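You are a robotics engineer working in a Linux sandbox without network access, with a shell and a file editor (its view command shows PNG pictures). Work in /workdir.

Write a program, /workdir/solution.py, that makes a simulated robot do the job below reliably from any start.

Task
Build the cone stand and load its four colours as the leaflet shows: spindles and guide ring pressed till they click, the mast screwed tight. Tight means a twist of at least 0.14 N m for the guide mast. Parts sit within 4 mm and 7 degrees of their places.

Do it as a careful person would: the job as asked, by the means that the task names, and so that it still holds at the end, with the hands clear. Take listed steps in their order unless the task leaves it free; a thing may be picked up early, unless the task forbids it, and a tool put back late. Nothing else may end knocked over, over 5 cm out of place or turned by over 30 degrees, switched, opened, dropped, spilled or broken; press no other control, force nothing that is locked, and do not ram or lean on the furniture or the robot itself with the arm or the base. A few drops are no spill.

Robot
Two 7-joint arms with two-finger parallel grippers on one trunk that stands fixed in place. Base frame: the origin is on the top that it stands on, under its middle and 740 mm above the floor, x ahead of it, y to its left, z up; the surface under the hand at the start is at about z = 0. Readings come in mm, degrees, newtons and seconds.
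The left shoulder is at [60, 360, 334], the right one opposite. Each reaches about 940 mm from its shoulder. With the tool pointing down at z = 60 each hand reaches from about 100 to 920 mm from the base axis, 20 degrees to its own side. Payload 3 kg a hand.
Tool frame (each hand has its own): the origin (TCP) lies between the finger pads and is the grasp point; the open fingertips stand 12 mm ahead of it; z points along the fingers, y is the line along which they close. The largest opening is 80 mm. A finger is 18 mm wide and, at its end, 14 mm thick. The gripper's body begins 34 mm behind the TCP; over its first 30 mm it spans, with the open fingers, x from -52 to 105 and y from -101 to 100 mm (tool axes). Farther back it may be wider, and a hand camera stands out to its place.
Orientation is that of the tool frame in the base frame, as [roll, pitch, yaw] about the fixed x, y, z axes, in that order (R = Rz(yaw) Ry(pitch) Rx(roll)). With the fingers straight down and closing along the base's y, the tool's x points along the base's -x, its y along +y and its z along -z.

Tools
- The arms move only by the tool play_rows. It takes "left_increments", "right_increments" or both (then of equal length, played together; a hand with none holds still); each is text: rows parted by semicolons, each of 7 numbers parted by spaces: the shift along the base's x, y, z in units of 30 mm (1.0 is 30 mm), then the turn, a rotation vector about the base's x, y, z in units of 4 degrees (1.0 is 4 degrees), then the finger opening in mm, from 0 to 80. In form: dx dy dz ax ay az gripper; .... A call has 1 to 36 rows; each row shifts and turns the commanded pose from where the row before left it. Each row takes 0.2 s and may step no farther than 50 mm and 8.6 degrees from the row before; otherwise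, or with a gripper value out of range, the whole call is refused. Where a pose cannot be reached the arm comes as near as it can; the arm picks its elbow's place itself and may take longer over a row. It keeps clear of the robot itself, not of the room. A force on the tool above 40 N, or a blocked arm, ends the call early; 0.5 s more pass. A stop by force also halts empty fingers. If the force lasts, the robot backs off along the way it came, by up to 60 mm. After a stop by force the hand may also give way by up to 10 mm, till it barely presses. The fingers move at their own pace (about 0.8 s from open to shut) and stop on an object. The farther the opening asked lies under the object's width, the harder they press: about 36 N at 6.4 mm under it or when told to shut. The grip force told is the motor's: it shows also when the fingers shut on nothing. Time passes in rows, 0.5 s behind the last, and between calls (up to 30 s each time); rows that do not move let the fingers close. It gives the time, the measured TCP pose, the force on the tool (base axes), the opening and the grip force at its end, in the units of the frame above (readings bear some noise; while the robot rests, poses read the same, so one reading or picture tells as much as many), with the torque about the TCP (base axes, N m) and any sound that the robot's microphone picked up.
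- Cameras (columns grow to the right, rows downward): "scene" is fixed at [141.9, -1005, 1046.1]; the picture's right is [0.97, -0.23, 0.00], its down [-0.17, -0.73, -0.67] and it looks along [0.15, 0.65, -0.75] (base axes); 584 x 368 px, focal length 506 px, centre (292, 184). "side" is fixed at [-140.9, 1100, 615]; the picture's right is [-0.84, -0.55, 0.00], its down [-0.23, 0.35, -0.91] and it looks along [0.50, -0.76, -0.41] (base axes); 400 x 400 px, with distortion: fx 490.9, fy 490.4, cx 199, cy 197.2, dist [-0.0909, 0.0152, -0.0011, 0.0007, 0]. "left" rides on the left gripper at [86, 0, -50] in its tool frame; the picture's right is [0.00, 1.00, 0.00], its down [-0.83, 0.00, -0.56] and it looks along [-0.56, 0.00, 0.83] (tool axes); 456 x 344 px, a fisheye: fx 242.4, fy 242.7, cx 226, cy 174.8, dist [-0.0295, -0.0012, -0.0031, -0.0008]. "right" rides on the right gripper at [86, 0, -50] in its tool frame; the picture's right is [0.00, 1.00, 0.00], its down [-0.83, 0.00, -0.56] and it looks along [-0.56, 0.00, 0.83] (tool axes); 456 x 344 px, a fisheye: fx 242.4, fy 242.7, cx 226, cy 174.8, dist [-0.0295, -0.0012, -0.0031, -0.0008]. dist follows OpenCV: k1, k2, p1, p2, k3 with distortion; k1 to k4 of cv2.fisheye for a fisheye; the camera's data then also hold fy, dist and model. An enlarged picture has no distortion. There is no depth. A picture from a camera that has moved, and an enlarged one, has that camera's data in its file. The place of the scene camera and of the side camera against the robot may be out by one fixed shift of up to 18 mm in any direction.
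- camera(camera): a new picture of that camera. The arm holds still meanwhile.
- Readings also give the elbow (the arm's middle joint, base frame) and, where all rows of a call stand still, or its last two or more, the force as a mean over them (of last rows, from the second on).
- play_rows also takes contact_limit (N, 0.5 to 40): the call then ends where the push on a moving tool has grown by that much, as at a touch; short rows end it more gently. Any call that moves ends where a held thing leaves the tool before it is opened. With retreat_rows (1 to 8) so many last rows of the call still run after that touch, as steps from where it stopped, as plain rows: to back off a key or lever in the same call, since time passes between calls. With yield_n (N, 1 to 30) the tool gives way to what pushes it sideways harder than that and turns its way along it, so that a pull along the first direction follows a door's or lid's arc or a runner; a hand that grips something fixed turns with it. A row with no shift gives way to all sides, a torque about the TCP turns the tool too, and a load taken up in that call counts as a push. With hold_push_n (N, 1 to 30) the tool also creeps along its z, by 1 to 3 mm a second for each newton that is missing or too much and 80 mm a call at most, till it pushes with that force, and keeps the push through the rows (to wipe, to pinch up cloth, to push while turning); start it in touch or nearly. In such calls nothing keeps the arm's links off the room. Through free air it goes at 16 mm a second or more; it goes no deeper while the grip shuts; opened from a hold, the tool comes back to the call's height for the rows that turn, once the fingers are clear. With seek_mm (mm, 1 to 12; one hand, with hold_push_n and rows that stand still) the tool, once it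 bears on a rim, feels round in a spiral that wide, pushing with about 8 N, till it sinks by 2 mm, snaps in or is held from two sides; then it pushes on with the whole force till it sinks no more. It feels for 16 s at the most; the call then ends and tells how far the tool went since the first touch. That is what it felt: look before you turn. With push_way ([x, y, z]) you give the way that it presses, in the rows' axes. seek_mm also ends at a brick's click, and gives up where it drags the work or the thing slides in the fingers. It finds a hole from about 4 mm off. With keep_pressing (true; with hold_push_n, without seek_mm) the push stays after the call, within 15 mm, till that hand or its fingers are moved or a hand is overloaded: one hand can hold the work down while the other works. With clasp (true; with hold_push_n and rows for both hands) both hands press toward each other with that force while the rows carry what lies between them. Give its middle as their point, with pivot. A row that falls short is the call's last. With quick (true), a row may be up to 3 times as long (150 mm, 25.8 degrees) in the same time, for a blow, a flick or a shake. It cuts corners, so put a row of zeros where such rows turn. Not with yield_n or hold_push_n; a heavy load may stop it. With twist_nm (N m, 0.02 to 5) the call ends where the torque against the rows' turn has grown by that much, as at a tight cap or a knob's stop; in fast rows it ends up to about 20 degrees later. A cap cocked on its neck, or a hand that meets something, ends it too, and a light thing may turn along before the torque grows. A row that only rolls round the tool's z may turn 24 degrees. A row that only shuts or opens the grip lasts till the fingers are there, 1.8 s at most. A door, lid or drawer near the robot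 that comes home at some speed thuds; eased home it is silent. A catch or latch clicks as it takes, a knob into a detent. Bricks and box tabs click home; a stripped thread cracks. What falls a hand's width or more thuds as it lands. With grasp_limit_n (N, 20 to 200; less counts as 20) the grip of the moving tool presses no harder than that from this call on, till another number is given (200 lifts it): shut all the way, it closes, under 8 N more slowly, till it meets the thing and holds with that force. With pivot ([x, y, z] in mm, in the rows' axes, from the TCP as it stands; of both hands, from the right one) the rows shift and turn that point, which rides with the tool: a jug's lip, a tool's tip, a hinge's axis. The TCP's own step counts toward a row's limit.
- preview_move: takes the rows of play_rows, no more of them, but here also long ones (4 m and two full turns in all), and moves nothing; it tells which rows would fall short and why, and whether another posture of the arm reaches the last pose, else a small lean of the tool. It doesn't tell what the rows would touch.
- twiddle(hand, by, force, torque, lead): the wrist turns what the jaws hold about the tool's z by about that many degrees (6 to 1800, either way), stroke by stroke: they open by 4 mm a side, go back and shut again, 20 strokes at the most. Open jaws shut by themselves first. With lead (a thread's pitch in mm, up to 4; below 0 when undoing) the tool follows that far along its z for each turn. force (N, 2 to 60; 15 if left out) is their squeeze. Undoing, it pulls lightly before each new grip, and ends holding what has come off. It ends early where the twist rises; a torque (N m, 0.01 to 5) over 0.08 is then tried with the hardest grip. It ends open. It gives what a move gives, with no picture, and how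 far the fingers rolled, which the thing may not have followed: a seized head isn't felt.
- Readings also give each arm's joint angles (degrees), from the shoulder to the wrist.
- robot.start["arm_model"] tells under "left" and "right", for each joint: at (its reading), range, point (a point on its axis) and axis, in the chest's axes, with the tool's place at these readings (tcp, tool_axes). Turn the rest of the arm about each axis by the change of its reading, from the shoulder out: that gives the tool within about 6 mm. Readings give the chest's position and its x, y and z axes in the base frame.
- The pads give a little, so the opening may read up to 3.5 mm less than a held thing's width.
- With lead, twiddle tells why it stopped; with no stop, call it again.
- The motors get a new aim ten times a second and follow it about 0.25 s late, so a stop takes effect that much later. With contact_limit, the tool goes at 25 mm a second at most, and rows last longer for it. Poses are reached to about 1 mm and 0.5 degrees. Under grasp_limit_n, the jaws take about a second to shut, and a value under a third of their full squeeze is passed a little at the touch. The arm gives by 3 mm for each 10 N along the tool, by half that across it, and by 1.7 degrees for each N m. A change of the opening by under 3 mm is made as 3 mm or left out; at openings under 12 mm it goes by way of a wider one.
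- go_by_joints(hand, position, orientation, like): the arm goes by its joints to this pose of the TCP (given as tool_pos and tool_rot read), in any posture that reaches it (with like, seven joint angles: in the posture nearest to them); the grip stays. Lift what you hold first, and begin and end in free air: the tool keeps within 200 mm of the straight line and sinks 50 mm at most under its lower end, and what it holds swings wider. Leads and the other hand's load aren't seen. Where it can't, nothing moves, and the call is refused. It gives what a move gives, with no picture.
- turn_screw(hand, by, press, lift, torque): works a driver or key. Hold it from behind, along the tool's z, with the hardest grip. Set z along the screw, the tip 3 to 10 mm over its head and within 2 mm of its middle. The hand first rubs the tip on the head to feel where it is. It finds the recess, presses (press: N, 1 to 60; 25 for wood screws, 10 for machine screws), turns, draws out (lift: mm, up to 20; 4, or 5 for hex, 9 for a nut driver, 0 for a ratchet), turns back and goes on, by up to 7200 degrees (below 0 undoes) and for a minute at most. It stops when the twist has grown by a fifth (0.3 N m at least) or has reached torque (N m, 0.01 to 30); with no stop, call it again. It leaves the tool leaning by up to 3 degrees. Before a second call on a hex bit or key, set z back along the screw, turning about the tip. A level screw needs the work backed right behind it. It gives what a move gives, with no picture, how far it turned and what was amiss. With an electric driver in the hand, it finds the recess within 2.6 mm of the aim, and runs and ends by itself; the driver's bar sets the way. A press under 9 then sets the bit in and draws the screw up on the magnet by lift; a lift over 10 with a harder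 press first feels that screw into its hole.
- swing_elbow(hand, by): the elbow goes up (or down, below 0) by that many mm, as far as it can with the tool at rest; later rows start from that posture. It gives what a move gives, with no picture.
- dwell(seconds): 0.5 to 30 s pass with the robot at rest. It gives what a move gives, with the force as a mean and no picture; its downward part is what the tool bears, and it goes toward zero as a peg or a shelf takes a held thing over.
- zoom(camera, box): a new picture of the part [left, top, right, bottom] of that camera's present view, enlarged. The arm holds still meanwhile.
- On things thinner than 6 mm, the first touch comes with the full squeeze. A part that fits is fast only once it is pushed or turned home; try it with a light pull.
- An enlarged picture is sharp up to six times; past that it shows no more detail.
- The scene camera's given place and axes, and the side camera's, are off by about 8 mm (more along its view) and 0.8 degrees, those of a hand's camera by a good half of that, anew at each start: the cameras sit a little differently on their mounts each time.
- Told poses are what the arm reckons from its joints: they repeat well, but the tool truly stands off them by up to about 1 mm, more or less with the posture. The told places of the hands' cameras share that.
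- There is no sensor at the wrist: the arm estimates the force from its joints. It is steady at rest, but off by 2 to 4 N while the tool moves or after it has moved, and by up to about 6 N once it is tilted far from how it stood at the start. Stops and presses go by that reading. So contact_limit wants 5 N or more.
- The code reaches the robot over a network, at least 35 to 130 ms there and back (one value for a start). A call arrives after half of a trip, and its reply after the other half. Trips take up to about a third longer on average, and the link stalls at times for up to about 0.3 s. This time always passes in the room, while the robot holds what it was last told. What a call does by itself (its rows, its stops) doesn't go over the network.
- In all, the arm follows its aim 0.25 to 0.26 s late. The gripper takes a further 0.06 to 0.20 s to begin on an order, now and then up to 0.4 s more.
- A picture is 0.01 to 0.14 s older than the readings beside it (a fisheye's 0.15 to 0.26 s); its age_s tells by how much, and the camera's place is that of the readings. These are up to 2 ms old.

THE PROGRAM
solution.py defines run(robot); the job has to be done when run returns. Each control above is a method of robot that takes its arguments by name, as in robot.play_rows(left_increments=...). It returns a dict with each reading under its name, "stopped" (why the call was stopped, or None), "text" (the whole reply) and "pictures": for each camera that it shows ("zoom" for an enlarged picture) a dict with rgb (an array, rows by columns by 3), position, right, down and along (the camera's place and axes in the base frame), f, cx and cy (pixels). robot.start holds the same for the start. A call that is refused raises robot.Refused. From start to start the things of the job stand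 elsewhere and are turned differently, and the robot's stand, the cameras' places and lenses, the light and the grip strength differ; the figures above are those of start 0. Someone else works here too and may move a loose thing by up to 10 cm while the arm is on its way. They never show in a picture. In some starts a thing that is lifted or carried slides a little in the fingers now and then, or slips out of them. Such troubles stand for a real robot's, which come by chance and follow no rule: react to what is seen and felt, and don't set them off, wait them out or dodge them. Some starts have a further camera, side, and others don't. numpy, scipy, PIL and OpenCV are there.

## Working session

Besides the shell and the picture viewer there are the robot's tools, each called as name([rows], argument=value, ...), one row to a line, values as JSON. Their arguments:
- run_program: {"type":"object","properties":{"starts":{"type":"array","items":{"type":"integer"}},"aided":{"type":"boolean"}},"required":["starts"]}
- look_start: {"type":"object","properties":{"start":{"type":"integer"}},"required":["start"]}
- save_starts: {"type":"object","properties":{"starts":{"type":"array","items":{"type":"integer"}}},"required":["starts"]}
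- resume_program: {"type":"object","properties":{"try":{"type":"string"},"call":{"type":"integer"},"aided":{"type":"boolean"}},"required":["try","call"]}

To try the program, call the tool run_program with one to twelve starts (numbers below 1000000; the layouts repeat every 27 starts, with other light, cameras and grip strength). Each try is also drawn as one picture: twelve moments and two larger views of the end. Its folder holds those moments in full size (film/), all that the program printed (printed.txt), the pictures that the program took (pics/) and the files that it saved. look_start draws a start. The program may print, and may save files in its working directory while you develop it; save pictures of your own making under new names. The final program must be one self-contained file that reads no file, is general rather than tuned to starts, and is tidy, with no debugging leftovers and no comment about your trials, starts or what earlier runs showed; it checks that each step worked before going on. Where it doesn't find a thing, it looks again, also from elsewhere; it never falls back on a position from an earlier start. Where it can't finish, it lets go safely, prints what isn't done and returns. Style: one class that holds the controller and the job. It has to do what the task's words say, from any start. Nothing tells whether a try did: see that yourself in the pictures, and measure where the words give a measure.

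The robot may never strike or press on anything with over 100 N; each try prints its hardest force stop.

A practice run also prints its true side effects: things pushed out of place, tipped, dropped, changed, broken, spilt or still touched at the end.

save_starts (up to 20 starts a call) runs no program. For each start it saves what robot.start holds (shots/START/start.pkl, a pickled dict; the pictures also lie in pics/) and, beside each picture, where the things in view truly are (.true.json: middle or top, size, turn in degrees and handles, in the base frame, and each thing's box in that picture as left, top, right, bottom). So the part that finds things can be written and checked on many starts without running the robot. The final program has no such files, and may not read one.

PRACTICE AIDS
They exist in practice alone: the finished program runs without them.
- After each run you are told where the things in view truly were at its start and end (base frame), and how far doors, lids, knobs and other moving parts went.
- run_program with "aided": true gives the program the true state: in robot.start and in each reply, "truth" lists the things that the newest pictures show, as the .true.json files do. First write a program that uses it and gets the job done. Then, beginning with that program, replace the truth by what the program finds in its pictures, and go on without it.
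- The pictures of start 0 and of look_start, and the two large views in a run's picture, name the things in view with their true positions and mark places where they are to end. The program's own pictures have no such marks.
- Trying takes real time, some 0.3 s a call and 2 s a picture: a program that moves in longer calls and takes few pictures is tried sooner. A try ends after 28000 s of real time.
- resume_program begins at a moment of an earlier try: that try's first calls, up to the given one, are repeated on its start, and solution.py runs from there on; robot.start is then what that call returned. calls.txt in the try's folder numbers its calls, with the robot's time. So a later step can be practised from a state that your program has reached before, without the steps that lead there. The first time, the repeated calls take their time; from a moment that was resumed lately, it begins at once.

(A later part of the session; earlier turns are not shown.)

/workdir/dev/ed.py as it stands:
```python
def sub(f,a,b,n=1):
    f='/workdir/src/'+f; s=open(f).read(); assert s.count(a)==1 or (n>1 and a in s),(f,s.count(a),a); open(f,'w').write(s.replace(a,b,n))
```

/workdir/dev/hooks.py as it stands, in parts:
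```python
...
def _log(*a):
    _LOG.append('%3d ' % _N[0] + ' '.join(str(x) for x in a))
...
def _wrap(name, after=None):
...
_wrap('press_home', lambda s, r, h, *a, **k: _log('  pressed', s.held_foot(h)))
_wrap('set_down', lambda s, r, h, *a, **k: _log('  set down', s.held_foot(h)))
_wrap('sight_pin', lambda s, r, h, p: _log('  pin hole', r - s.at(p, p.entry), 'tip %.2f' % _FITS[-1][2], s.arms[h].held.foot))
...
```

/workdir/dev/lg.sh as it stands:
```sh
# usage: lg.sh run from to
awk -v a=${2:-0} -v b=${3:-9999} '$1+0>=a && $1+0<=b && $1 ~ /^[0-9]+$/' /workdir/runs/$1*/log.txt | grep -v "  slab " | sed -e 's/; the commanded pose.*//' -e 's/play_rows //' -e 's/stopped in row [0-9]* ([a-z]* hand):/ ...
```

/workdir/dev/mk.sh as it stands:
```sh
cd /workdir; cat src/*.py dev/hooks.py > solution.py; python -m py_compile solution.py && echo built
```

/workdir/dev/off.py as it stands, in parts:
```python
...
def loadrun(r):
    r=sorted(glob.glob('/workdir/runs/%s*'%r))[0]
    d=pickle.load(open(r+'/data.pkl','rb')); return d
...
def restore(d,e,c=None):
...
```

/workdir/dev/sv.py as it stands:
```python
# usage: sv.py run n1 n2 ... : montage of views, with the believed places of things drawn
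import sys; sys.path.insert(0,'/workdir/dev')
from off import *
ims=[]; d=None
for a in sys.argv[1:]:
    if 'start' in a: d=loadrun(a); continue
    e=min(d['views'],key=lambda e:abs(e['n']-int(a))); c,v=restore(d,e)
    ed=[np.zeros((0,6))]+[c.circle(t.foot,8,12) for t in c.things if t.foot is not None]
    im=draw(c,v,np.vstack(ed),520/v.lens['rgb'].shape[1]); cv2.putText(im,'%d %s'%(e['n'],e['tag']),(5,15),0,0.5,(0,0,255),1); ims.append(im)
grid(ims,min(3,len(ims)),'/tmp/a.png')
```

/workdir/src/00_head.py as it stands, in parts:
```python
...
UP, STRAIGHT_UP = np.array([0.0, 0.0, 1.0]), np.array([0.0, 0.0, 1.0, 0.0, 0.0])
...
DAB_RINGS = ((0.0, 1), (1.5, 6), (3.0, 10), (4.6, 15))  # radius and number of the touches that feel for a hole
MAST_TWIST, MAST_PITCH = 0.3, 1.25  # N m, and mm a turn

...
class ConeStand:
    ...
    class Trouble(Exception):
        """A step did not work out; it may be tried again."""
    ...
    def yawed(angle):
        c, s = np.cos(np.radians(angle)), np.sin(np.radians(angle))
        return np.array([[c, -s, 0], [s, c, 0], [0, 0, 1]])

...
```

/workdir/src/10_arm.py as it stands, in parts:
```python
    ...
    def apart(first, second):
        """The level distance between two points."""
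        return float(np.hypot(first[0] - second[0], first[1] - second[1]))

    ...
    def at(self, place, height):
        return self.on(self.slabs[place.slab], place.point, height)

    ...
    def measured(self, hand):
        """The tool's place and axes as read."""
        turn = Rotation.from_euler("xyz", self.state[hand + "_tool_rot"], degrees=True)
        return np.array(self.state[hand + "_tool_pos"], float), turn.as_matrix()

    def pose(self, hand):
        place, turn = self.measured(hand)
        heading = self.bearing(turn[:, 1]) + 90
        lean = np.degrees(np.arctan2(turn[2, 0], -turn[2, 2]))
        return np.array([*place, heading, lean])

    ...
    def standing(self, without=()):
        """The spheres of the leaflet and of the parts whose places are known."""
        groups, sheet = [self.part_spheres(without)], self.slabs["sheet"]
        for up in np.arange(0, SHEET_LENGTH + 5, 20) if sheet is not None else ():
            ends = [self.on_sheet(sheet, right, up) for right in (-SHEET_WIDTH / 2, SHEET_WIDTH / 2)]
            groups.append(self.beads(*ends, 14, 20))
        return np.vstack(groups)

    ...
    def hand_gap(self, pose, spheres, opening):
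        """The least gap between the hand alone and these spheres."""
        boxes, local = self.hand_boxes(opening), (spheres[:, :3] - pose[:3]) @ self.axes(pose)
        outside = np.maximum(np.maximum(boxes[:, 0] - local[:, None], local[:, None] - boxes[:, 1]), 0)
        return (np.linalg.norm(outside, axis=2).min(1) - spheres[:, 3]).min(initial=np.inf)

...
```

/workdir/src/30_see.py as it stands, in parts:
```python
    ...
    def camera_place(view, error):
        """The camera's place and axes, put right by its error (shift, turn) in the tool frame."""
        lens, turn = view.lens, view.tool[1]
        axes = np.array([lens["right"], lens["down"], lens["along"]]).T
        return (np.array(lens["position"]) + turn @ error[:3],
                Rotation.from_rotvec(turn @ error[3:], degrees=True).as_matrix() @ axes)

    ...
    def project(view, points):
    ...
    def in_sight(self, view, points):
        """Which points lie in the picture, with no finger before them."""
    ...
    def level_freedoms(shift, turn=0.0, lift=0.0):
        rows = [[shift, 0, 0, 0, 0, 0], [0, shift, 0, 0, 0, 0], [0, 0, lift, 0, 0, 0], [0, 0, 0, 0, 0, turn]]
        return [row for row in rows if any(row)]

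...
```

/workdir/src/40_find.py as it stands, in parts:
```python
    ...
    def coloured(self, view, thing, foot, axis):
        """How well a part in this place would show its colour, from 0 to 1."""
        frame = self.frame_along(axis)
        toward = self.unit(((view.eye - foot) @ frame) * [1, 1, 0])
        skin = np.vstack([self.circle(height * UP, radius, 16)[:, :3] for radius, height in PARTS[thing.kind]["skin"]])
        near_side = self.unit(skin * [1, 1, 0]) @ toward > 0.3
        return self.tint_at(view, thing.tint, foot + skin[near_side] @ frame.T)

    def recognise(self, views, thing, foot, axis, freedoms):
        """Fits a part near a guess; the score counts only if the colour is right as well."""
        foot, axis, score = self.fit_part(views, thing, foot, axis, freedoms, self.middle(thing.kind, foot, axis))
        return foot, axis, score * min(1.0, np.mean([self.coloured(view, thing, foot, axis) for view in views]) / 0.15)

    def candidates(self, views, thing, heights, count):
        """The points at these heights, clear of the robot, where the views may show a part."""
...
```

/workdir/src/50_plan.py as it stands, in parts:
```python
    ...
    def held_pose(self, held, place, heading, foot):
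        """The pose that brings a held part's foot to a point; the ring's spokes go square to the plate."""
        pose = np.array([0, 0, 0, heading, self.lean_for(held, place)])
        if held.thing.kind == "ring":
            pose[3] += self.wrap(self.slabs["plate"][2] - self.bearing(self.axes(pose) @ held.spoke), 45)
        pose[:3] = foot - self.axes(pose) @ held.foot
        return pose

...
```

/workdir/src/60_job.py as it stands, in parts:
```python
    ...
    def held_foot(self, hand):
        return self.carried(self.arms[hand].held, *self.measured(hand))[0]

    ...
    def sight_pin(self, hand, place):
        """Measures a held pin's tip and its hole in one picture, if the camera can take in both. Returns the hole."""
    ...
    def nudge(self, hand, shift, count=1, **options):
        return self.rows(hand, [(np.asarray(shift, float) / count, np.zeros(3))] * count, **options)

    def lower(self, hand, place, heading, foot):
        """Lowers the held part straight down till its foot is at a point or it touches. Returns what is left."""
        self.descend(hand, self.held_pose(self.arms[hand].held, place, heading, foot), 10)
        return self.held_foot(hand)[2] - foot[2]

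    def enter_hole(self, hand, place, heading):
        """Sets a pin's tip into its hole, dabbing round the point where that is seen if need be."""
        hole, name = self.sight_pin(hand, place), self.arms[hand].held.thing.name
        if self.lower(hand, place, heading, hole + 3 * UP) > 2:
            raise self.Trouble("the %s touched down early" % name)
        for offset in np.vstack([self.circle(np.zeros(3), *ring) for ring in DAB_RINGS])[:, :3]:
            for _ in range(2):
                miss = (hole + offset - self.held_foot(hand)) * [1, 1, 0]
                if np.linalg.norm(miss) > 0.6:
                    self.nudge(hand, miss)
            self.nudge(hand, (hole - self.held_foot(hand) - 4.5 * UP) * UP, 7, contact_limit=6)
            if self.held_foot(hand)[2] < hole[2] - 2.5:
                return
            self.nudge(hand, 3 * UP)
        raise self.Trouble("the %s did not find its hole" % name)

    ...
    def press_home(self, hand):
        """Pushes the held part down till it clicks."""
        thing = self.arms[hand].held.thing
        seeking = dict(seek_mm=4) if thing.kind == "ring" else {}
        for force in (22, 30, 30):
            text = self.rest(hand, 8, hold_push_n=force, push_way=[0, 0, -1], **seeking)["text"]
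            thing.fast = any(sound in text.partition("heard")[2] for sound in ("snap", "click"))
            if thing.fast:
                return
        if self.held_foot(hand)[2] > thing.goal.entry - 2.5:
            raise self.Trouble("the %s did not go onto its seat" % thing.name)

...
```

```bash
cd /workdir && cat > /tmp/e4.py <<'EOF'
import sys,re; sys.path.insert(0,'dev')
from ed import sub
sub('60_job.py', '''    def enter_hole(self, hand, place, heading):
        """Sets a pin's tip into its hole, dabbing round the point where that is seen if need be."""
        hole, name = self.sight_pin(hand, place), self.arms[hand].held.thing.name
''', '''    def touch_off(self, hand, place, heading):
        """Learns how low a held pin hangs by setting it down beside its hole, where it does not hide that."""
        held, spheres = self.arms[hand].held, self.standing()
        points = [self.at(place, place.entry) - self.yawed(heading + turn) @ [12, 0, 0] for turn in (0, 50, -50, 180)]
        beside = max(points, key=lambda point: min(
            10, self.hand_gap(self.held_pose(held, place, heading, point), spheres, self.state[hand + "_width"])))
        if self.lower(hand, place, heading, beside + 8 * UP) < 2:
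            self.nudge(hand, -19 * UP, 12, contact_limit=7)
        error = self.held_foot(hand)[2] - beside[2]
        if not -9 < error < 14:
            raise self.Trouble("the %s did not touch down where it should" % held.thing.name)
        held.foot = held.foot - error * UP @ self.measured(hand)[1]
        self.nudge(hand, 4 * UP)

    def enter_hole(self, hand, place, heading):
        """Sets a pin's tip into its hole, dabbing round the point where that is seen if need be."""
        if self.pose(hand)[4] > END_ON_LEAN:
            self.touch_off(hand, place, heading)
        hole, name = self.sight_pin(hand, place), self.arms[hand].held.thing.name
''')
sub('60_job.py', '''thing.goal.entry - 2.5:
            raise self.Trouble("the %s did not go onto its seat"''', '''thing.goal.entry - 5:
            raise self.Trouble("the %s did not go onto its seat"''')
sub('00_head.py', '''MAST_TWIST, MAST_PITCH =''', '''END_ON_LEAN = 18.0  # past this lean the camera looks along a held pin and cannot tell how low it hangs
MAST_TWIST, MAST_PITCH =''')
s=open('dev/hooks.py').read()
if 'touch_off' not in s:
    s=s.replace("_wrap('set_down',","_wrap('touch_off', lambda s, r, h, *a, **k: _log('  touched off', s.arms[h].held.foot))\n_wrap('set_down',")
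    open('dev/hooks.py','w').write(s)
EOF
python /tmp/e4.py; sh dev/mk.sh; grep -h -A3 "hold ring" runs/030_start10[0-5]/log.txt | grep -E "set down|pressed" ; grep -h "pressed" runs/030_start10[0-5]/log.txt | grep -E " 1[0-9][0-9]\.[0-9]?\s*\]" ; grep -n "223\|^22[0-9]" runs/030_start103/calls.txt | head -3; ls runs/030_start103
```

```text
built
521   set down [311.4  14.9 172.4]
522   pressed [310.9  15.  165.4]
511   set down [310.9  -8.8 172.3]
492   set down [330.    6.4 171.7]
493   pressed [330.2   6.1 165.2]
692   set down [291.1  -1.7 172.4]
693   pressed [291.5  -1.3 165.3]
501   set down [315.8  18.8 173.2]
502   pressed [316.3  19.6 163.5]
505   set down [302.3  32.3 172.1]
506   pressed [302.2  32.4 164.7]
522   pressed [310.9  15.  165.4]
513   pressed [310.9  -8.5 164.9]
493   pressed [330.2   6.1 165.2]
693   pressed [291.5  -1.3 165.3]
502   pressed [316.3  19.6 163.5]
506   pressed [302.2  32.4 164.7]
220:220 475.2 s dwell
221:221 477.0 s play_rows
222:222 478.2 s dwell
all.txt
calls.txt
data.pkl
film
film.png
log.txt
pics
printed.txt
solution.py
```

run_program(starts=[103,58,112,113,114,115,116,117,118,119])

```text
start 103: the program ran to its end; ended at 1087 s after 582 calls; force stops 0; side effects: none; picture: runs/031_start103/film.png
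truly, at the start (base frame, mm): cone stand base middle [292.0, -1.0, 8.0], turned -99.0 degrees; felt pad middle [232.0, 293.0, 5.0], turned -106.0 degrees; red embroidery cone middle [386.0, -174.0, 50.0], turned -69.0 degrees; felt pad middle [279.0, 426.0, 5.0], turned -85.0 degrees; yellow embroidery cone middle [264.0, -252.0, 50.0], turned -68.0 degrees; felt pad middle [449.0, 290.0, 5.0], turned -97.0 degrees; green embroidery cone middle [348.0, -284.0, 50.0], turned -85.0 degrees; felt pad middle [422.0, 430.0, 5.0], turned -102.0 degrees; blue embroidery cone middle [213.0, -165.0, 50.0], turned -100.0 degrees; cone spindle middle [191.0, 183.0, 52.0], turned -89.0 degrees; cone spindle middle [241.0, 185.0, 52.0], turned -89.0 degrees; cone spindle middle [291.0, 186.0, 52.0], turned -89.0 degrees; cone spindle middle [341.0, 187.0, 52.0], turned -89.0 degrees; guide mast middle [391.0, 188.0, 95.0], turned -89.0 degrees; guide ring middle [356.0, -446.0, 13.0], turned -102.0 degrees; cone stand leaflet middle [580.0, -78.0, 133.0], turned -79.0 degrees
truly, at the end (base frame, mm): cone stand base middle [292.0, -1.0, 8.0], turned -99.0 degrees; felt pad middle [334.0, -58.0, 20.0], turned 126.0 degrees; red embroidery cone middle [349.0, 40.0, 74.0], turned -18.0 degrees; felt pad middle [348.0, 41.0, 20.0], turned -112.0 degrees; yellow embroidery cone middle [333.0, -59.0, 74.0], turned -91.0 degrees; felt pad middle [250.0, 56.0, 20.0], turned -180.0 degrees; green embroidery cone middle [249.0, 54.0, 74.0], turned -33.0 degrees; felt pad middle [235.0, -43.0, 20.0], turned 145.0 degrees; blue embroidery cone middle [234.0, -42.0, 74.0], turned -123.0 degrees; cone spindle middle [235.0, -43.0, 47.0], turned -100.0 degrees; cone spindle middle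 [249.0, 56.0, 47.0], turned 36.0 degrees; cone spindle middle [334.0, -58.0, 47.0], turned -83.0 degrees; cone spindle middle [348.0, 41.0, 47.0], turned -53.0 degrees; guide mast middle [292.0, -1.0, 90.0], turned -117.0 degrees; guide ring middle [292.0, -1.0, 178.0], turned -9.0 degrees; yarn cake middle [740.0, -370.0, 550.0], turned -95.0 degrees
Trying again: the spindle's tip is not clear
Trying again: the spindle's tip is not clear
The cone stand is built and loaded.

start 58: the program ran to its end; ended at 1058 s after 548 calls; force stops 0; side effects: none; picture: runs/031_start58/film.png
truly, at the start (base frame, mm): cone stand base middle [368.0, 7.0, 8.0], turned -110.0 degrees; felt pad middle [300.0, 289.0, 5.0], turned -95.0 degrees; red embroidery cone middle [405.0, -175.0, 50.0], turned -87.0 degrees; felt pad middle [298.0, 380.0, 5.0], turned -78.0 degrees; yellow embroidery cone middle [319.0, -259.0, 50.0], turned -93.0 degrees; felt pad middle [441.0, 299.0, 5.0], turned -68.0 degrees; green embroidery cone middle [440.0, -268.0, 50.0], turned -54.0 degrees; felt pad middle [380.0, 415.0, 5.0], turned -83.0 degrees; blue embroidery cone middle [304.0, -167.0, 50.0], turned -85.0 degrees; cone spindle middle [217.0, 210.0, 52.0], turned -99.0 degrees; cone spindle middle [267.0, 202.0, 52.0], turned -99.0 degrees; cone spindle middle [316.0, 195.0, 52.0], turned -99.0 degrees; cone spindle middle [366.0, 187.0, 52.0], turned -99.0 degrees; guide mast middle [415.0, 180.0, 95.0], turned -99.0 degrees; guide ring middle [278.0, -417.0, 13.0], turned -113.0 degrees; cone stand leaflet middle [647.0, 53.0, 133.0], turned -87.0 degrees
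truly, at the end (base frame, mm): cone stand base middle [368.0, 7.0, 8.0], turned -110.0 degrees; felt pad middle [338.0, 70.0, 20.0], turned -159.0 degrees; red embroidery cone middle [432.0, 35.0, 74.0], turned -63.0 degrees; felt pad middle [399.0, -58.0, 20.0], turned 145.0 degrees; yellow embroidery cone middle [399.0, -58.0, 74.0], turned -144.0 degrees; felt pad middle [304.0, -23.0, 20.0], turned -24.0 degrees; green embroidery cone middle [339.0, 70.0, 74.0], turned -11.0 degrees; felt pad middle [432.0, 37.0, 20.0], turned -117.0 degrees; blue embroidery cone middle [304.0, -23.0, 74.0], turned -44.0 degrees; cone spindle middle [304.0, -24.0, 47.0], turned -169.0 degrees; cone spindle middle [338.0, 70.0, 47.0], turned 25.0 degrees; cone spindle middle [398.0, -57.0, 47.0], turned -95.0 degrees; cone spindle middle [432.0, 37.0, 47.0], turned -65.0 degrees; guide mast middle [368.0, 7.0, 90.0], turned -93.0 degrees; guide ring middle [368.0, 7.0, 178.0], turned -64.0 degrees; yarn cake middle [740.0, -370.0, 550.0], turned -95.0 degrees
Trying again: the felt pad is not where it was
Trying again: the felt pad slipped out of the right hand
The cone stand is built and loaded.

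start 112: the program ran to its end; ended at 1081 s after 528 calls; force stops 0; side effects: none; picture: runs/031_start112/film.png
truly, at the start (base frame, mm): cone stand base middle [368.0, 7.0, 8.0], turned -110.0 degrees; felt pad middle [300.0, 289.0, 5.0], turned -95.0 degrees; red embroidery cone middle [405.0, -175.0, 50.0], turned -87.0 degrees; felt pad middle [298.0, 380.0, 5.0], turned -78.0 degrees; yellow embroidery cone middle [319.0, -259.0, 50.0], turned -93.0 degrees; felt pad middle [441.0, 299.0, 5.0], turned -68.0 degrees; green embroidery cone middle [440.0, -268.0, 50.0], turned -54.0 degrees; felt pad middle [380.0, 415.0, 5.0], turned -83.0 degrees; blue embroidery cone middle [304.0, -167.0, 50.0], turned -85.0 degrees; cone spindle middle [217.0, 210.0, 52.0], turned -99.0 degrees; cone spindle middle [267.0, 202.0, 52.0], turned -99.0 degrees; cone spindle middle [316.0, 195.0, 52.0], turned -99.0 degrees; cone spindle middle [366.0, 187.0, 52.0], turned -99.0 degrees; guide mast middle [415.0, 180.0, 95.0], turned -99.0 degrees; guide ring middle [278.0, -417.0, 13.0], turned -113.0 degrees; cone stand leaflet middle [647.0, 53.0, 133.0], turned -87.0 degrees
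truly, at the end (base frame, mm): cone stand base middle [368.0, 6.0, 8.0], turned -110.0 degrees; felt pad middle [304.0, -24.0, 20.0], turned 70.0 degrees; red embroidery cone middle [432.0, 35.0, 74.0], turned -47.0 degrees; felt pad middle [433.0, 36.0, 20.0], turned -124.0 degrees; yellow embroidery cone middle [399.0, -57.0, 74.0], turned -144.0 degrees; felt pad middle [338.0, 70.0, 20.0], turned -148.0 degrees; green embroidery cone middle [337.0, 69.0, 74.0], turned -13.0 degrees; felt pad middle [399.0, -57.0, 20.0], turned -133.0 degrees; blue embroidery cone middle [306.0, -24.0, 74.0], turned -43.0 degrees; cone spindle middle [304.0, -24.0, 47.0], turned 102.0 degrees; cone spindle middle [338.0, 70.0, 47.0], turned 25.0 degrees; cone spindle middle [399.0, -57.0, 48.0], turned -97.0 degrees; cone spindle middle [432.0, 37.0, 47.0], turned -65.0 degrees; guide mast middle [368.0, 6.0, 90.0], turned -94.0 degrees; guide ring middle [368.0, 6.0, 178.0], turned -69.0 degrees; hooped cloth middle [685.0, -492.0, 5.0], turned -89.0 degrees
Trying again: the spindle's tip is not clear
The cone stand is built and loaded.

start 113: the program ran to its end; ended at 1115 s after 562 calls; force stops 0; side effects: none; picture: runs/031_start113/film.png
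truly, at the start (base frame, mm): cone stand base middle [310.0, 38.0, 8.0], turned -93.0 degrees; felt pad middle [230.0, 305.0, 5.0], turned -83.0 degrees; red embroidery cone middle [399.0, -155.0, 50.0], turned -66.0 degrees; felt pad middle [283.0, 408.0, 5.0], turned -78.0 degrees; yellow embroidery cone middle [201.0, -241.0, 50.0], turned -101.0 degrees; felt pad middle [498.0, 301.0, 5.0], turned -66.0 degrees; green embroidery cone middle [356.0, -250.0, 50.0], turned -117.0 degrees; felt pad middle [500.0, 398.0, 5.0], turned -81.0 degrees; blue embroidery cone middle [215.0, -112.0, 50.0], turned -76.0 degrees; cone spindle middle [294.0, 214.0, 52.0], turned -91.0 degrees; cone spindle middle [344.0, 214.0, 52.0], turned -91.0 degrees; cone spindle middle [394.0, 213.0, 52.0], turned -91.0 degrees; cone spindle middle [444.0, 212.0, 52.0], turned -91.0 degrees; guide mast middle [493.0, 211.0, 95.0], turned -91.0 degrees; guide ring middle [327.0, -436.0, 13.0], turned -56.0 degrees; cone stand leaflet middle [574.0, -56.0, 133.0], turned -94.0 degrees
truly, at the end (base frame, mm): cone stand base middle [310.0, 38.0, 8.0], turned -93.0 degrees; felt pad middle [363.0, 85.0, 20.0], turned -42.0 degrees; red embroidery cone middle [363.0, 84.0, 74.0], turned -9.0 degrees; felt pad middle [357.0, -15.0, 20.0], turned -156.0 degrees; yellow embroidery cone middle [357.0, -16.0, 74.0], turned -89.0 degrees; felt pad middle [262.0, 90.0, 20.0], turned -105.0 degrees; green embroidery cone middle [263.0, 91.0, 74.0], turned 46.0 degrees; felt pad middle [258.0, -10.0, 20.0], turned -169.0 degrees; blue embroidery cone middle [259.0, -10.0, 74.0], turned -94.0 degrees; cone spindle middle [258.0, -10.0, 47.0], turned -93.0 degrees; cone spindle middle [263.0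, 90.0, 47.0], turned 42.0 degrees; cone spindle middle [358.0, -15.0, 47.0], turned -93.0 degrees; cone spindle middle [363.0, 85.0, 47.0], turned -17.0 degrees; guide mast middle [310.0, 38.0, 90.0], turned -47.0 degrees; guide ring middle [310.0, 38.0, 178.0], turned -2.0 degrees; yarn cake middle [740.0, -370.0, 550.0], turned -95.0 degrees
Trying again: the felt pad slipped out of the left hand
The cone stand is built and loaded.

start 114: the program ran to its end; ended at 1591 s after 766 calls; force stops 0; side effects: none; picture: runs/031_start114/film.png
truly, at the start (base frame, mm): cone stand base middle [362.0, 31.0, 8.0], turned -96.0 degrees; felt pad middle [254.0, 301.0, 5.0], turned -102.0 degrees; red embroidery cone middle [435.0, -173.0, 50.0], turned -64.0 degrees; felt pad middle [290.0, 399.0, 5.0], turned -108.0 degrees; yellow embroidery cone middle [176.0, -244.0, 50.0], turned -106.0 degrees; felt pad middle [453.0, 305.0, 5.0], turned -122.0 degrees; green embroidery cone middle [291.0, -245.0, 50.0], turned -79.0 degrees; felt pad middle [489.0, 397.0, 5.0], turned -73.0 degrees; blue embroidery cone middle [156.0, -61.0, 50.0], turned -93.0 degrees; cone spindle middle [221.0, 203.0, 52.0], turned -94.0 degrees; cone spindle middle [271.0, 200.0, 52.0], turned -94.0 degrees; cone spindle middle [321.0, 197.0, 52.0], turned -94.0 degrees; cone spindle middle [371.0, 194.0, 52.0], turned -94.0 degrees; guide mast middle [421.0, 191.0, 95.0], turned -94.0 degrees; guide ring middle [227.0, -408.0, 13.0], turned -88.0 degrees; cone stand leaflet middle [590.0, -51.0, 133.0], turned -90.0 degrees
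truly, at the end (base frame, mm): cone stand base middle [362.0, 31.0, 8.0], turned -96.0 degrees; felt pad middle [417.0, 75.0, 20.0], turned -64.0 degrees; red embroidery cone middle [417.0, 74.0, 74.0], turned -24.0 degrees; felt pad middle [406.0, -24.0, 20.0], turned -117.0 degrees; yellow embroidery cone middle [406.0, -25.0, 74.0], turned -71.0 degrees; felt pad middle [318.0, 85.0, 20.0], turned -9.0 degrees; green embroidery cone middle [317.0, 85.0, 74.0], turned -11.0 degrees; felt pad middle [307.0, -13.0, 20.0], turned -169.0 degrees; blue embroidery cone middle [308.0, -15.0, 74.0], turned -113.0 degrees; cone spindle middle [307.0, -14.0, 47.0], turned -141.0 degrees; cone spindle middle [318.0, 86.0, 47.0], turned 39.0 degrees; cone spindle middle [407.0, -24.0, 47.0], turned -96.0 degrees; cone spindle middle [417.0, 75.0, 47.0], turned -141.0 degrees; guide mast middle [362.0, 31.0, 90.0], turned -164.0 degrees; guide ring middle [362.0, 31.0, 178.0], turned -4.0 degrees; yarn cake middle [740.0, -370.0, 550.0], turned -95.0 degrees
Trying again: the guide mast slipped out of the right hand
Trying again: the left hand met something on its way down to the guide mast
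Trying again: the left hand met something on its way down to the guide mast
Trying again: the fingers missed the guide mast
Trying again: the fingers missed the guide mast
Trying again: the guide mast slipped out of the right hand
Trying again: the left hand met something on its way down to the felt pad
Trying again: the felt pad slipped out of the right hand
The cone stand is built and loaded.

start 115: the program ran to its end; ended at 1219 s after 634 calls; force stops 0; side effects: none; picture: runs/031_start115/film.png
truly, at the start (base frame, mm): cone stand base middle [292.0, -2.0, 8.0], turned -108.0 degrees; felt pad middle [305.0, 312.0, 5.0], turned -100.0 degrees; red embroidery cone middle [445.0, -190.0, 50.0], turned -68.0 degrees; felt pad middle [217.0, 313.0, 5.0], turned -80.0 degrees; yellow embroidery cone middle [198.0, -245.0, 50.0], turned -95.0 degrees; felt pad middle [468.0, 309.0, 5.0], turned -88.0 degrees; green embroidery cone middle [409.0, -275.0, 50.0], turned -92.0 degrees; felt pad middle [499.0, 407.0, 5.0], turned -107.0 degrees; blue embroidery cone middle [296.0, -199.0, 50.0], turned -88.0 degrees; cone spindle middle [239.0, 176.0, 52.0], turned -79.0 degrees; cone spindle middle [288.0, 186.0, 52.0], turned -79.0 degrees; cone spindle middle [337.0, 195.0, 52.0], turned -79.0 degrees; cone spindle middle [386.0, 204.0, 52.0], turned -79.0 degrees; guide mast middle [435.0, 214.0, 95.0], turned -79.0 degrees; guide ring middle [224.0, -435.0, 13.0], turned -123.0 degrees; yarn cake middle [740.0, -165.0, 550.0], turned -89.0 degrees
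truly, at the end (base frame, mm): cone stand base middle [292.0, -2.0, 8.0], turned -108.0 degrees; felt pad middle [260.0, 61.0, 20.0], turned -55.0 degrees; red embroidery cone middle [355.0, 29.0, 74.0], turned -27.0 degrees; felt pad middle [355.0, 30.0, 20.0], turned 49.0 degrees; yellow embroidery cone middle [324.0, -66.0, 74.0], turned -100.0 degrees; felt pad middle [228.0, -34.0, 20.0], turned 147.0 degrees; green embroidery cone middle [260.0, 60.0, 74.0], turned 53.0 degrees; felt pad middle [324.0, -65.0, 20.0], turned -139.0 degrees; blue embroidery cone middle [228.0, -33.0, 74.0], turned -136.0 degrees; cone spindle middle [228.0, -34.0, 47.0], turned 13.0 degrees; cone spindle middle [260.0, 61.0, 47.0], turned 26.0 degrees; cone spindle middle [323.0, -65.0, 47.0], turned -93.0 degrees; cone spindle middle [355.0, 30.0, 47.0], turned -64.0 degrees; guide mast middle [292.0, -2.0, 90.0], turned -90.0 degrees; guide ring middle [292.0, -2.0, 178.0], turned -26.0 degrees; yarn cake middle [740.0, -370.0, 550.0], turned -95.0 degrees
Trying again: the felt pad slipped out of the left hand
Trying again: the right hand met something on its way down to the felt pad
Trying again: the green cone slipped out of the left hand
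The cone stand is built and loaded.

start 116: the program ran to its end; ended at 1046 s after 565 calls; force stops 0; side effects: none; picture: runs/031_start116/film.png
truly, at the start (base frame, mm): cone stand base middle [364.0, 2.0, 8.0], turned -79.0 degrees; felt pad middle [169.0, 228.0, 5.0], turned -120.0 degrees; red embroidery cone middle [405.0, -155.0, 50.0], turned -90.0 degrees; felt pad middle [268.0, 298.0, 5.0], turned -123.0 degrees; yellow embroidery cone middle [152.0, -163.0, 50.0], turned -129.0 degrees; felt pad middle [396.0, 303.0, 5.0], turned -87.0 degrees; green embroidery cone middle [398.0, -255.0, 50.0], turned -62.0 degrees; felt pad middle [284.0, 433.0, 5.0], turned -81.0 degrees; blue embroidery cone middle [184.0, -63.0, 50.0], turned -92.0 degrees; cone spindle middle [284.0, 193.0, 52.0], turned -90.0 degrees; cone spindle middle [334.0, 193.0, 52.0], turned -90.0 degrees; cone spindle middle [384.0, 193.0, 52.0], turned -90.0 degrees; cone spindle middle [434.0, 192.0, 52.0], turned -90.0 degrees; guide mast middle [484.0, 192.0, 95.0], turned -90.0 degrees; guide ring middle [245.0, -302.0, 13.0], turned -92.0 degrees; cone stand leaflet middle [653.0, 75.0, 133.0], turned -86.0 degrees
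truly, at the end (base frame, mm): cone stand base middle [364.0, 2.0, 8.0], turned -79.0 degrees; felt pad middle [324.0, -57.0, 20.0], turned -155.0 degrees; red embroidery cone middle [402.0, 59.0, 74.0], turned -109.0 degrees; felt pad middle [422.0, -38.0, 20.0], turned -172.0 degrees; yellow embroidery cone middle [422.0, -38.0, 74.0], turned -133.0 degrees; felt pad middle [306.0, 41.0, 20.0], turned -166.0 degrees; green embroidery cone middle [307.0, 42.0, 74.0], turned 9.0 degrees; felt pad middle [404.0, 60.0, 20.0], turned -86.0 degrees; blue embroidery cone middle [324.0, -57.0, 74.0], turned -96.0 degrees; cone spindle middle [324.0, -57.0, 47.0], turned -80.0 degrees; cone spindle middle [305.0, 41.0, 47.0], turned -33.0 degrees; cone spindle middle [422.0, -38.0, 47.0], turned 145.0 degrees; cone spindle middle [404.0, 60.0, 47.0], turned -125.0 degrees; guide mast middle [364.0, 2.0, 90.0], turned -180.0 degrees; guide ring middle [364.0, 2.0, 178.0], turned -34.0 degrees; yarn cake middle [740.0, 179.0, 550.0], turned -94.0 degrees
Trying again: the felt pad slipped out of the left hand
Trying again: the guide ring slipped out of the left hand
The cone stand is built and loaded.

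start 117: the program ran to its end; ended at 416 s after 206 calls; force stops 0; side effects: none; picture: runs/031_start117/film.png
truly, at the start (base frame, mm): cone stand base middle [358.0, -19.0, 8.0], turned -93.0 degrees; felt pad middle [292.0, 304.0, 5.0], turned -74.0 degrees; red embroidery cone middle [421.0, -186.0, 50.0], turned -89.0 degrees; felt pad middle [303.0, 418.0, 5.0], turned -55.0 degrees; yellow embroidery cone middle [181.0, -213.0, 50.0], turned -123.0 degrees; felt pad middle [437.0, 311.0, 5.0], turned -109.0 degrees; green embroidery cone middle [471.0, -285.0, 50.0], turned -77.0 degrees; felt pad middle [421.0, 427.0, 5.0], turned -113.0 degrees; blue embroidery cone middle [276.0, -176.0, 50.0], turned -90.0 degrees; cone spindle middle [285.0, 214.0, 52.0], turned -103.0 degrees; cone spindle middle [334.0, 203.0, 52.0], turned -103.0 degrees; cone spindle middle [383.0, 192.0, 52.0], turned -103.0 degrees; cone spindle middle [431.0, 180.0, 52.0], turned -103.0 degrees; guide mast middle [480.0, 169.0, 95.0], turned -103.0 degrees; guide ring middle [202.0, -391.0, 13.0], turned -92.0 degrees; cone stand leaflet middle [654.0, -13.0, 133.0], turned -87.0 degrees
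truly, at the end (base frame, mm): cone stand base middle [358.0, -19.0, 8.0], turned -93.0 degrees; felt pad middle [292.0, 304.0, 5.0], turned -74.0 degrees; red embroidery cone middle [421.0, -186.0, 50.0], turned -89.0 degrees; felt pad middle [303.0, 418.0, 5.0], turned -55.0 degrees; yellow embroidery cone middle [181.0, -213.0, 50.0], turned -123.0 degrees; felt pad middle [437.0, 311.0, 5.0], turned -109.0 degrees; green embroidery cone middle [471.0, -285.0, 50.0], turned -77.0 degrees; felt pad middle [421.0, 427.0, 5.0], turned -113.0 degrees; blue embroidery cone middle [276.0, -176.0, 50.0], turned -90.0 degrees; cone spindle middle [285.0, 214.0, 52.0], turned -103.0 degrees; cone spindle middle [334.0, 203.0, 52.0], turned -103.0 degrees; cone spindle middle [383.0, 192.0, 52.0], turned -103.0 degrees; cone spindle middle [431.0, 180.0, 52.0], turned -103.0 degrees; guide mast middle [480.0, 169.0, 95.0], turned -103.0 degrees; guide ring middle [202.0, -391.0, 13.0], turned -92.0 degrees; yarn cake middle [740.0, 379.0, 550.0], turned -93.0 degrees
Stopping: the guide ring was not found
Not done: guide mast, spindle, spindle, spindle, spindle, felt pad, felt pad, felt pad, felt pad, red cone, yellow cone, green cone, blue cone, guide ring

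start 118: the program ran to its end; ended at 1056 s after 555 calls; force stops 0; side effects: none; picture: runs/031_start118/film.png
truly, at the start (base frame, mm): cone stand base middle [317.0, 1.0, 8.0], turned -86.0 degrees; felt pad middle [273.0, 315.0, 5.0], turned -81.0 degrees; red embroidery cone middle [401.0, -182.0, 50.0], turned -88.0 degrees; felt pad middle [261.0, 423.0, 5.0], turned -85.0 degrees; yellow embroidery cone middle [245.0, -246.0, 50.0], turned -85.0 degrees; felt pad middle [431.0, 300.0, 5.0], turned -98.0 degrees; green embroidery cone middle [333.0, -262.0, 50.0], turned -82.0 degrees; felt pad middle [463.0, 387.0, 5.0], turned -71.0 degrees; blue embroidery cone middle [324.0, -177.0, 50.0], turned -83.0 degrees; cone spindle middle [289.0, 183.0, 52.0], turned -83.0 degrees; cone spindle middle [338.0, 189.0, 52.0], turned -83.0 degrees; cone spindle middle [388.0, 196.0, 52.0], turned -83.0 degrees; cone spindle middle [438.0, 202.0, 52.0], turned -83.0 degrees; guide mast middle [487.0, 208.0, 95.0], turned -83.0 degrees; guide ring middle [270.0, -433.0, 13.0], turned -84.0 degrees; cone stand leaflet middle [618.0, -112.0, 133.0], turned -75.0 degrees
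truly, at the end (base frame, mm): cone stand base middle [317.0, 1.0, 8.0], turned -86.0 degrees; felt pad middle [364.0, 53.0, 20.0], turned -11.0 degrees; red embroidery cone middle [364.0, 55.0, 74.0], turned -160.0 degrees; felt pad middle [370.0, -46.0, 20.0], turned 169.0 degrees; yellow embroidery cone middle [370.0, -46.0, 74.0], turned -157.0 degrees; felt pad middle [264.0, 48.0, 20.0], turned 176.0 degrees; green embroidery cone middle [264.0, 48.0, 74.0], turned -18.0 degrees; felt pad middle [270.0, -53.0, 20.0], turned -158.0 degrees; blue embroidery cone middle [271.0, -53.0, 74.0], turned -109.0 degrees; cone spindle middle [270.0, -53.0, 47.0], turned 35.0 degrees; cone spindle middle [263.0, 47.0, 47.0], turned 50.0 degrees; cone spindle middle [370.0, -46.0, 47.0], turned -86.0 degrees; cone spindle middle [363.0, 54.0, 47.0], turned -41.0 degrees; guide mast middle [317.0, 1.0, 90.0], turned -84.0 degrees; guide ring middle [317.0, 1.0, 178.0], turned 6.0 degrees; yarn cake middle [740.0, -370.0, 550.0], turned -95.0 degrees
The cone stand is built and loaded.

start 119: the program ran to its end; ended at 990 s after 509 calls; force stops 0; side effects: none; picture: runs/031_start119/film.png
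truly, at the start (base frame, mm): cone stand base middle [332.0, 11.0, 8.0], turned -101.0 degrees; felt pad middle [159.0, 251.0, 5.0], turned -111.0 degrees; red embroidery cone middle [493.0, -114.0, 50.0], turned -103.0 degrees; felt pad middle [248.0, 389.0, 5.0], turned -89.0 degrees; yellow embroidery cone middle [261.0, -249.0, 50.0], turned -115.0 degrees; felt pad middle [428.0, 294.0, 5.0], turned -98.0 degrees; green embroidery cone middle [458.0, -262.0, 50.0], turned -75.0 degrees; felt pad middle [526.0, 348.0, 5.0], turned -99.0 degrees; blue embroidery cone middle [335.0, -154.0, 50.0], turned -84.0 degrees; cone spindle middle [273.0, 173.0, 52.0], turned -80.0 degrees; cone spindle middle [323.0, 182.0, 52.0], turned -80.0 degrees; cone spindle middle [372.0, 191.0, 52.0], turned -80.0 degrees; cone spindle middle [421.0, 200.0, 52.0], turned -80.0 degrees; guide mast middle [470.0, 209.0, 95.0], turned -80.0 degrees; guide ring middle [393.0, -434.0, 13.0], turned -58.0 degrees; cone stand leaflet middle [663.0, 52.0, 133.0], turned -93.0 degrees
truly, at the end (base frame, mm): cone stand base middle [332.0, 10.0, 8.0], turned -101.0 degrees; felt pad middle [274.0, -30.0, 20.0], turned 179.0 degrees; red embroidery cone middle [392.0, 49.0, 74.0], turned -69.0 degrees; felt pad middle [391.0, 50.0, 20.0], turned -116.0 degrees; yellow embroidery cone middle [372.0, -49.0, 74.0], turned -142.0 degrees; felt pad middle [371.0, -49.0, 20.0], turned -154.0 degrees; green embroidery cone middle [293.0, 68.0, 74.0], turned -41.0 degrees; felt pad middle [293.0, 69.0, 20.0], turned -21.0 degrees; blue embroidery cone middle [273.0, -29.0, 74.0], turned -125.0 degrees; cone spindle middle [274.0, -29.0, 47.0], turned 19.0 degrees; cone spindle middle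 [293.0, 69.0, 47.0], turned -57.0 degrees; cone spindle middle [372.0, -48.0, 47.0], turned -101.0 degrees; cone spindle middle [391.0, 50.0, 47.0], turned -56.0 degrees; guide mast middle [332.0, 10.0, 90.0], turned -84.0 degrees; guide ring middle [332.0, 10.0, 178.0], turned -11.0 degrees; yarn cake middle [740.0, -370.0, 550.0], turned -95.0 degrees
Trying again: the left hand met something on its way down to the felt pad
The cone stand is built and loaded.
```

```bash
cd /workdir && W=200 sh dev/lg.sh 031_start117 0 260 | head -30; python - <<'EOF'
import sys; sys.path.insert(0,'dev')
from off import *
d=loadrun('031_start117')
print([(e['n'],e['hand'][0],e['tag'],np.round(e['tool'][0]).tolist()) for e in d['views']])
EOF
```

```text
 23 survey [355.9 -16.3 -3.2] [379. 191.9 168.8] [559.7 -19.4 3. ] ['red', 'yellow', 'green', 'blue'] ['guide ring']
 55 cal left [ 1.2 1.6 -3.9 0. -0.4 -0.1] [359.5 -18.3 -2.8]
 92 cal right [-0.8 -1.3 -4.3 -0.3 0.4 -0.1] [358. -18.5 -3.4]
 92 refound False [('f', array([420. , 427.6, 0. ])), ('f', array([435.6, 311.2, 0. ])), ('f', array([291.9, 305.3, 0. ])), ('f', array([304.1, 418.1, 0. ])), ('r', array([ 420.1, -185.9, 0. ])), ('y'
 92 review [383.2 193.7 168. ] [481. 172.9 9. ]
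 99 refound False [('g', None)]
113 refound False [('g', None)]
126 refound False [('g', None)]
139 refound False [('g', None)]
145 refound False [('g', None)]
159 refound False [('g', None)]
180 refound False [('g', None)]
203 refound False [('g', None)]
203 TROUBLE search the guide ring was not found fit 0.32
206 cpu 48.815325718000004 real 298.55465149879456 t 415.6
[(6, 'r', 'survey', [380.0, -240.0, 340.0]), (7, 'l', 'survey', [380.0, 240.0, 340.0]), (8, 'r', 'read_leaflet', [380.0, -240.0, 340.0]), (12, 'r', 'survey', [400.0, -330.0, 380.0]), (13, 'l', 'survey', [400.0, 330.0, 380.0]), (17, 'r', 'survey', [400.0, -170.0, 360.0]), (18, 'l', 'survey', [400.0, 170.0, 360.0]), (22, 'r', 'survey', [330.0, -400.0, 360.0]), (23, 'l', 'survey', [330.0, 400.0, 359.0]), (32, 'l', 'sight_holes', [356.0, -16.0, 130.0]), (38, 'l', 'sight_holes', [356.0, -17.0, 130.0]), (43, 'l', 'sight_holes', [356.0, -16.0, 129.0]), (49, 'l', 'sight_holes', [355.0, -16.0, 130.0]), (55, 'l', 'sight_holes', [356.0, -16.0, 129.0]), (67, 'r', 'sight_holes', [359.0, -18.0, 130.0]), (74, 'r', 'sight_holes', [360.0, -19.0, 130.0]), (79, 'r', 'sight_holes', [359.0, -19.0, 129.0]), (85, 'r', 'sight_holes', [359.0, -19.0, 130.0]), (92, 'r', 'sight_holes', [359.0, -19.0, 130.0]), (96, 'r', 'look_round', [443.0, -18.0, 230.0]), (99, 'r', 'look_round', [328.0, 78.0, 230.0]), (110, 'l', 'look_round', [134.0, -63.0, 231.0]), (113, 'l', 'look_round', [275.0, -13.0, 230.0]), (123, 'r', 'look_round', [421.0, -318.0, 230.0]), (126, 'r', 'look_round', [374.0, -176.0, 230.0]), (136, 'l', 'look_round', [374.0, 176.0, 230.0]), (139, 'l', 'look_round', [422.0, 318.0, 230.0]), (142, 'l', 'look_round', [552.0, 228.0, 230.0]), (145, 'l', 'look_round', [530.0, 382.0, 230.0]), (156, 'r', 'look_round', [554.0, -473.0, 230.0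]), (159, 'r', 'look_round', [526.0, -321.0, 229.0]), (163, 'r', 'look_round', [576.0, -540.0, 200.0]), (168, 'r', 'look_round', [606.0, -392.0, 200.0]), (173, 'r', 'look_round', [601.0, -524.0, 200.0]), (177, 'r', 'look_round', [410.0, -574.0, 230.0]), (180, 'r', 'look_round', [464.0, -434.0, 230.0]), (184, 'r', 'look_round', [575.0, -568.0, 200.0]), (189, 'r', 'look_round', [612.0, -422.0, 200.0]), (200, 'l', 'look_round', [464.0, 434.0, 231.0]), (203, 'l', 'look_round', [411.0, 574.0, 231.0])]
```

```bash
cd /workdir && python dev/sv.py 031_start117 6 12 17 22 123 126; python - <<'EOF'
import sys; sys.path.insert(0,'dev')
from off import *
d=loadrun('031_start117'); err=at(d,123)['snap']['err']
for n in (6,12,17,22,123,126,177,180):
    e=at(d,n); c,v=restore(d,e); v.eye,v.axes=c.camera_place(v,err)
    ring=c.things[-1]; foot=np.array([202.,-391,0])
    print(n,'eye',v.eye.round(),'slant %.2f'%(c.apart(foot,v.eye)/v.eye[2]),'px',c.project(v,foot).round(),'sight',c.in_sight(v,foot+20*UP),'col %.2f'%c.coloured(v,ring,foot,UP),'rec %.2f'%c.recognise([v],ring,foot,UP,c.level_freedoms(12))[2],[s.round().tolist() for s in c.candidates([v],ring,[23],3)])
EOF
```

```text
6 eye [ 318. -242.  420.] slant 0.45 px [142.  57.] sight True col 0.00 rec 0.02 [[618.0, 152.0, 23.0], [624.0, -164.0, 23.0]]
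12 eye [ 345. -332.  465.] slant 0.33 px [194.  66.] sight True col 0.03 rec 0.16 [[618.0, -154.0, 23.0]]
17 eye [ 320. -172.  422.] slant 0.59 px [104.   7.] sight True col 0.02 rec 0.11 [[618.0, 142.0, 23.0]]
22 eye [ 284. -402.  449.] slant 0.18 px [230. 115.] sight True col 0.00 rec 0.00 []
123 eye [ 370. -337.  315.] slant 0.56 px [225.  15.] sight True col 0.09 rec 0.26 [[632.0, -144.0, 23.0], [204.0, -390.0, 23.0]]
126 eye [ 323. -195.  315.] slant 0.73 px [124.  24.] sight True col 0.00 rec 0.00 []
177 eye [ 359. -556.  316.] slant 0.72 px [291.   4.] sight False col 0.07 rec 0.00 [[638.0, -512.0, 23.0]]
180 eye [ 413. -417.  316.] slant 0.67 px [189.   1.] sight False col 0.00 rec 0.00 [[628.0, -132.0, 23.0], [640.0, -476.0, 23.0], [640.0, -506.0, 23.0]]
```

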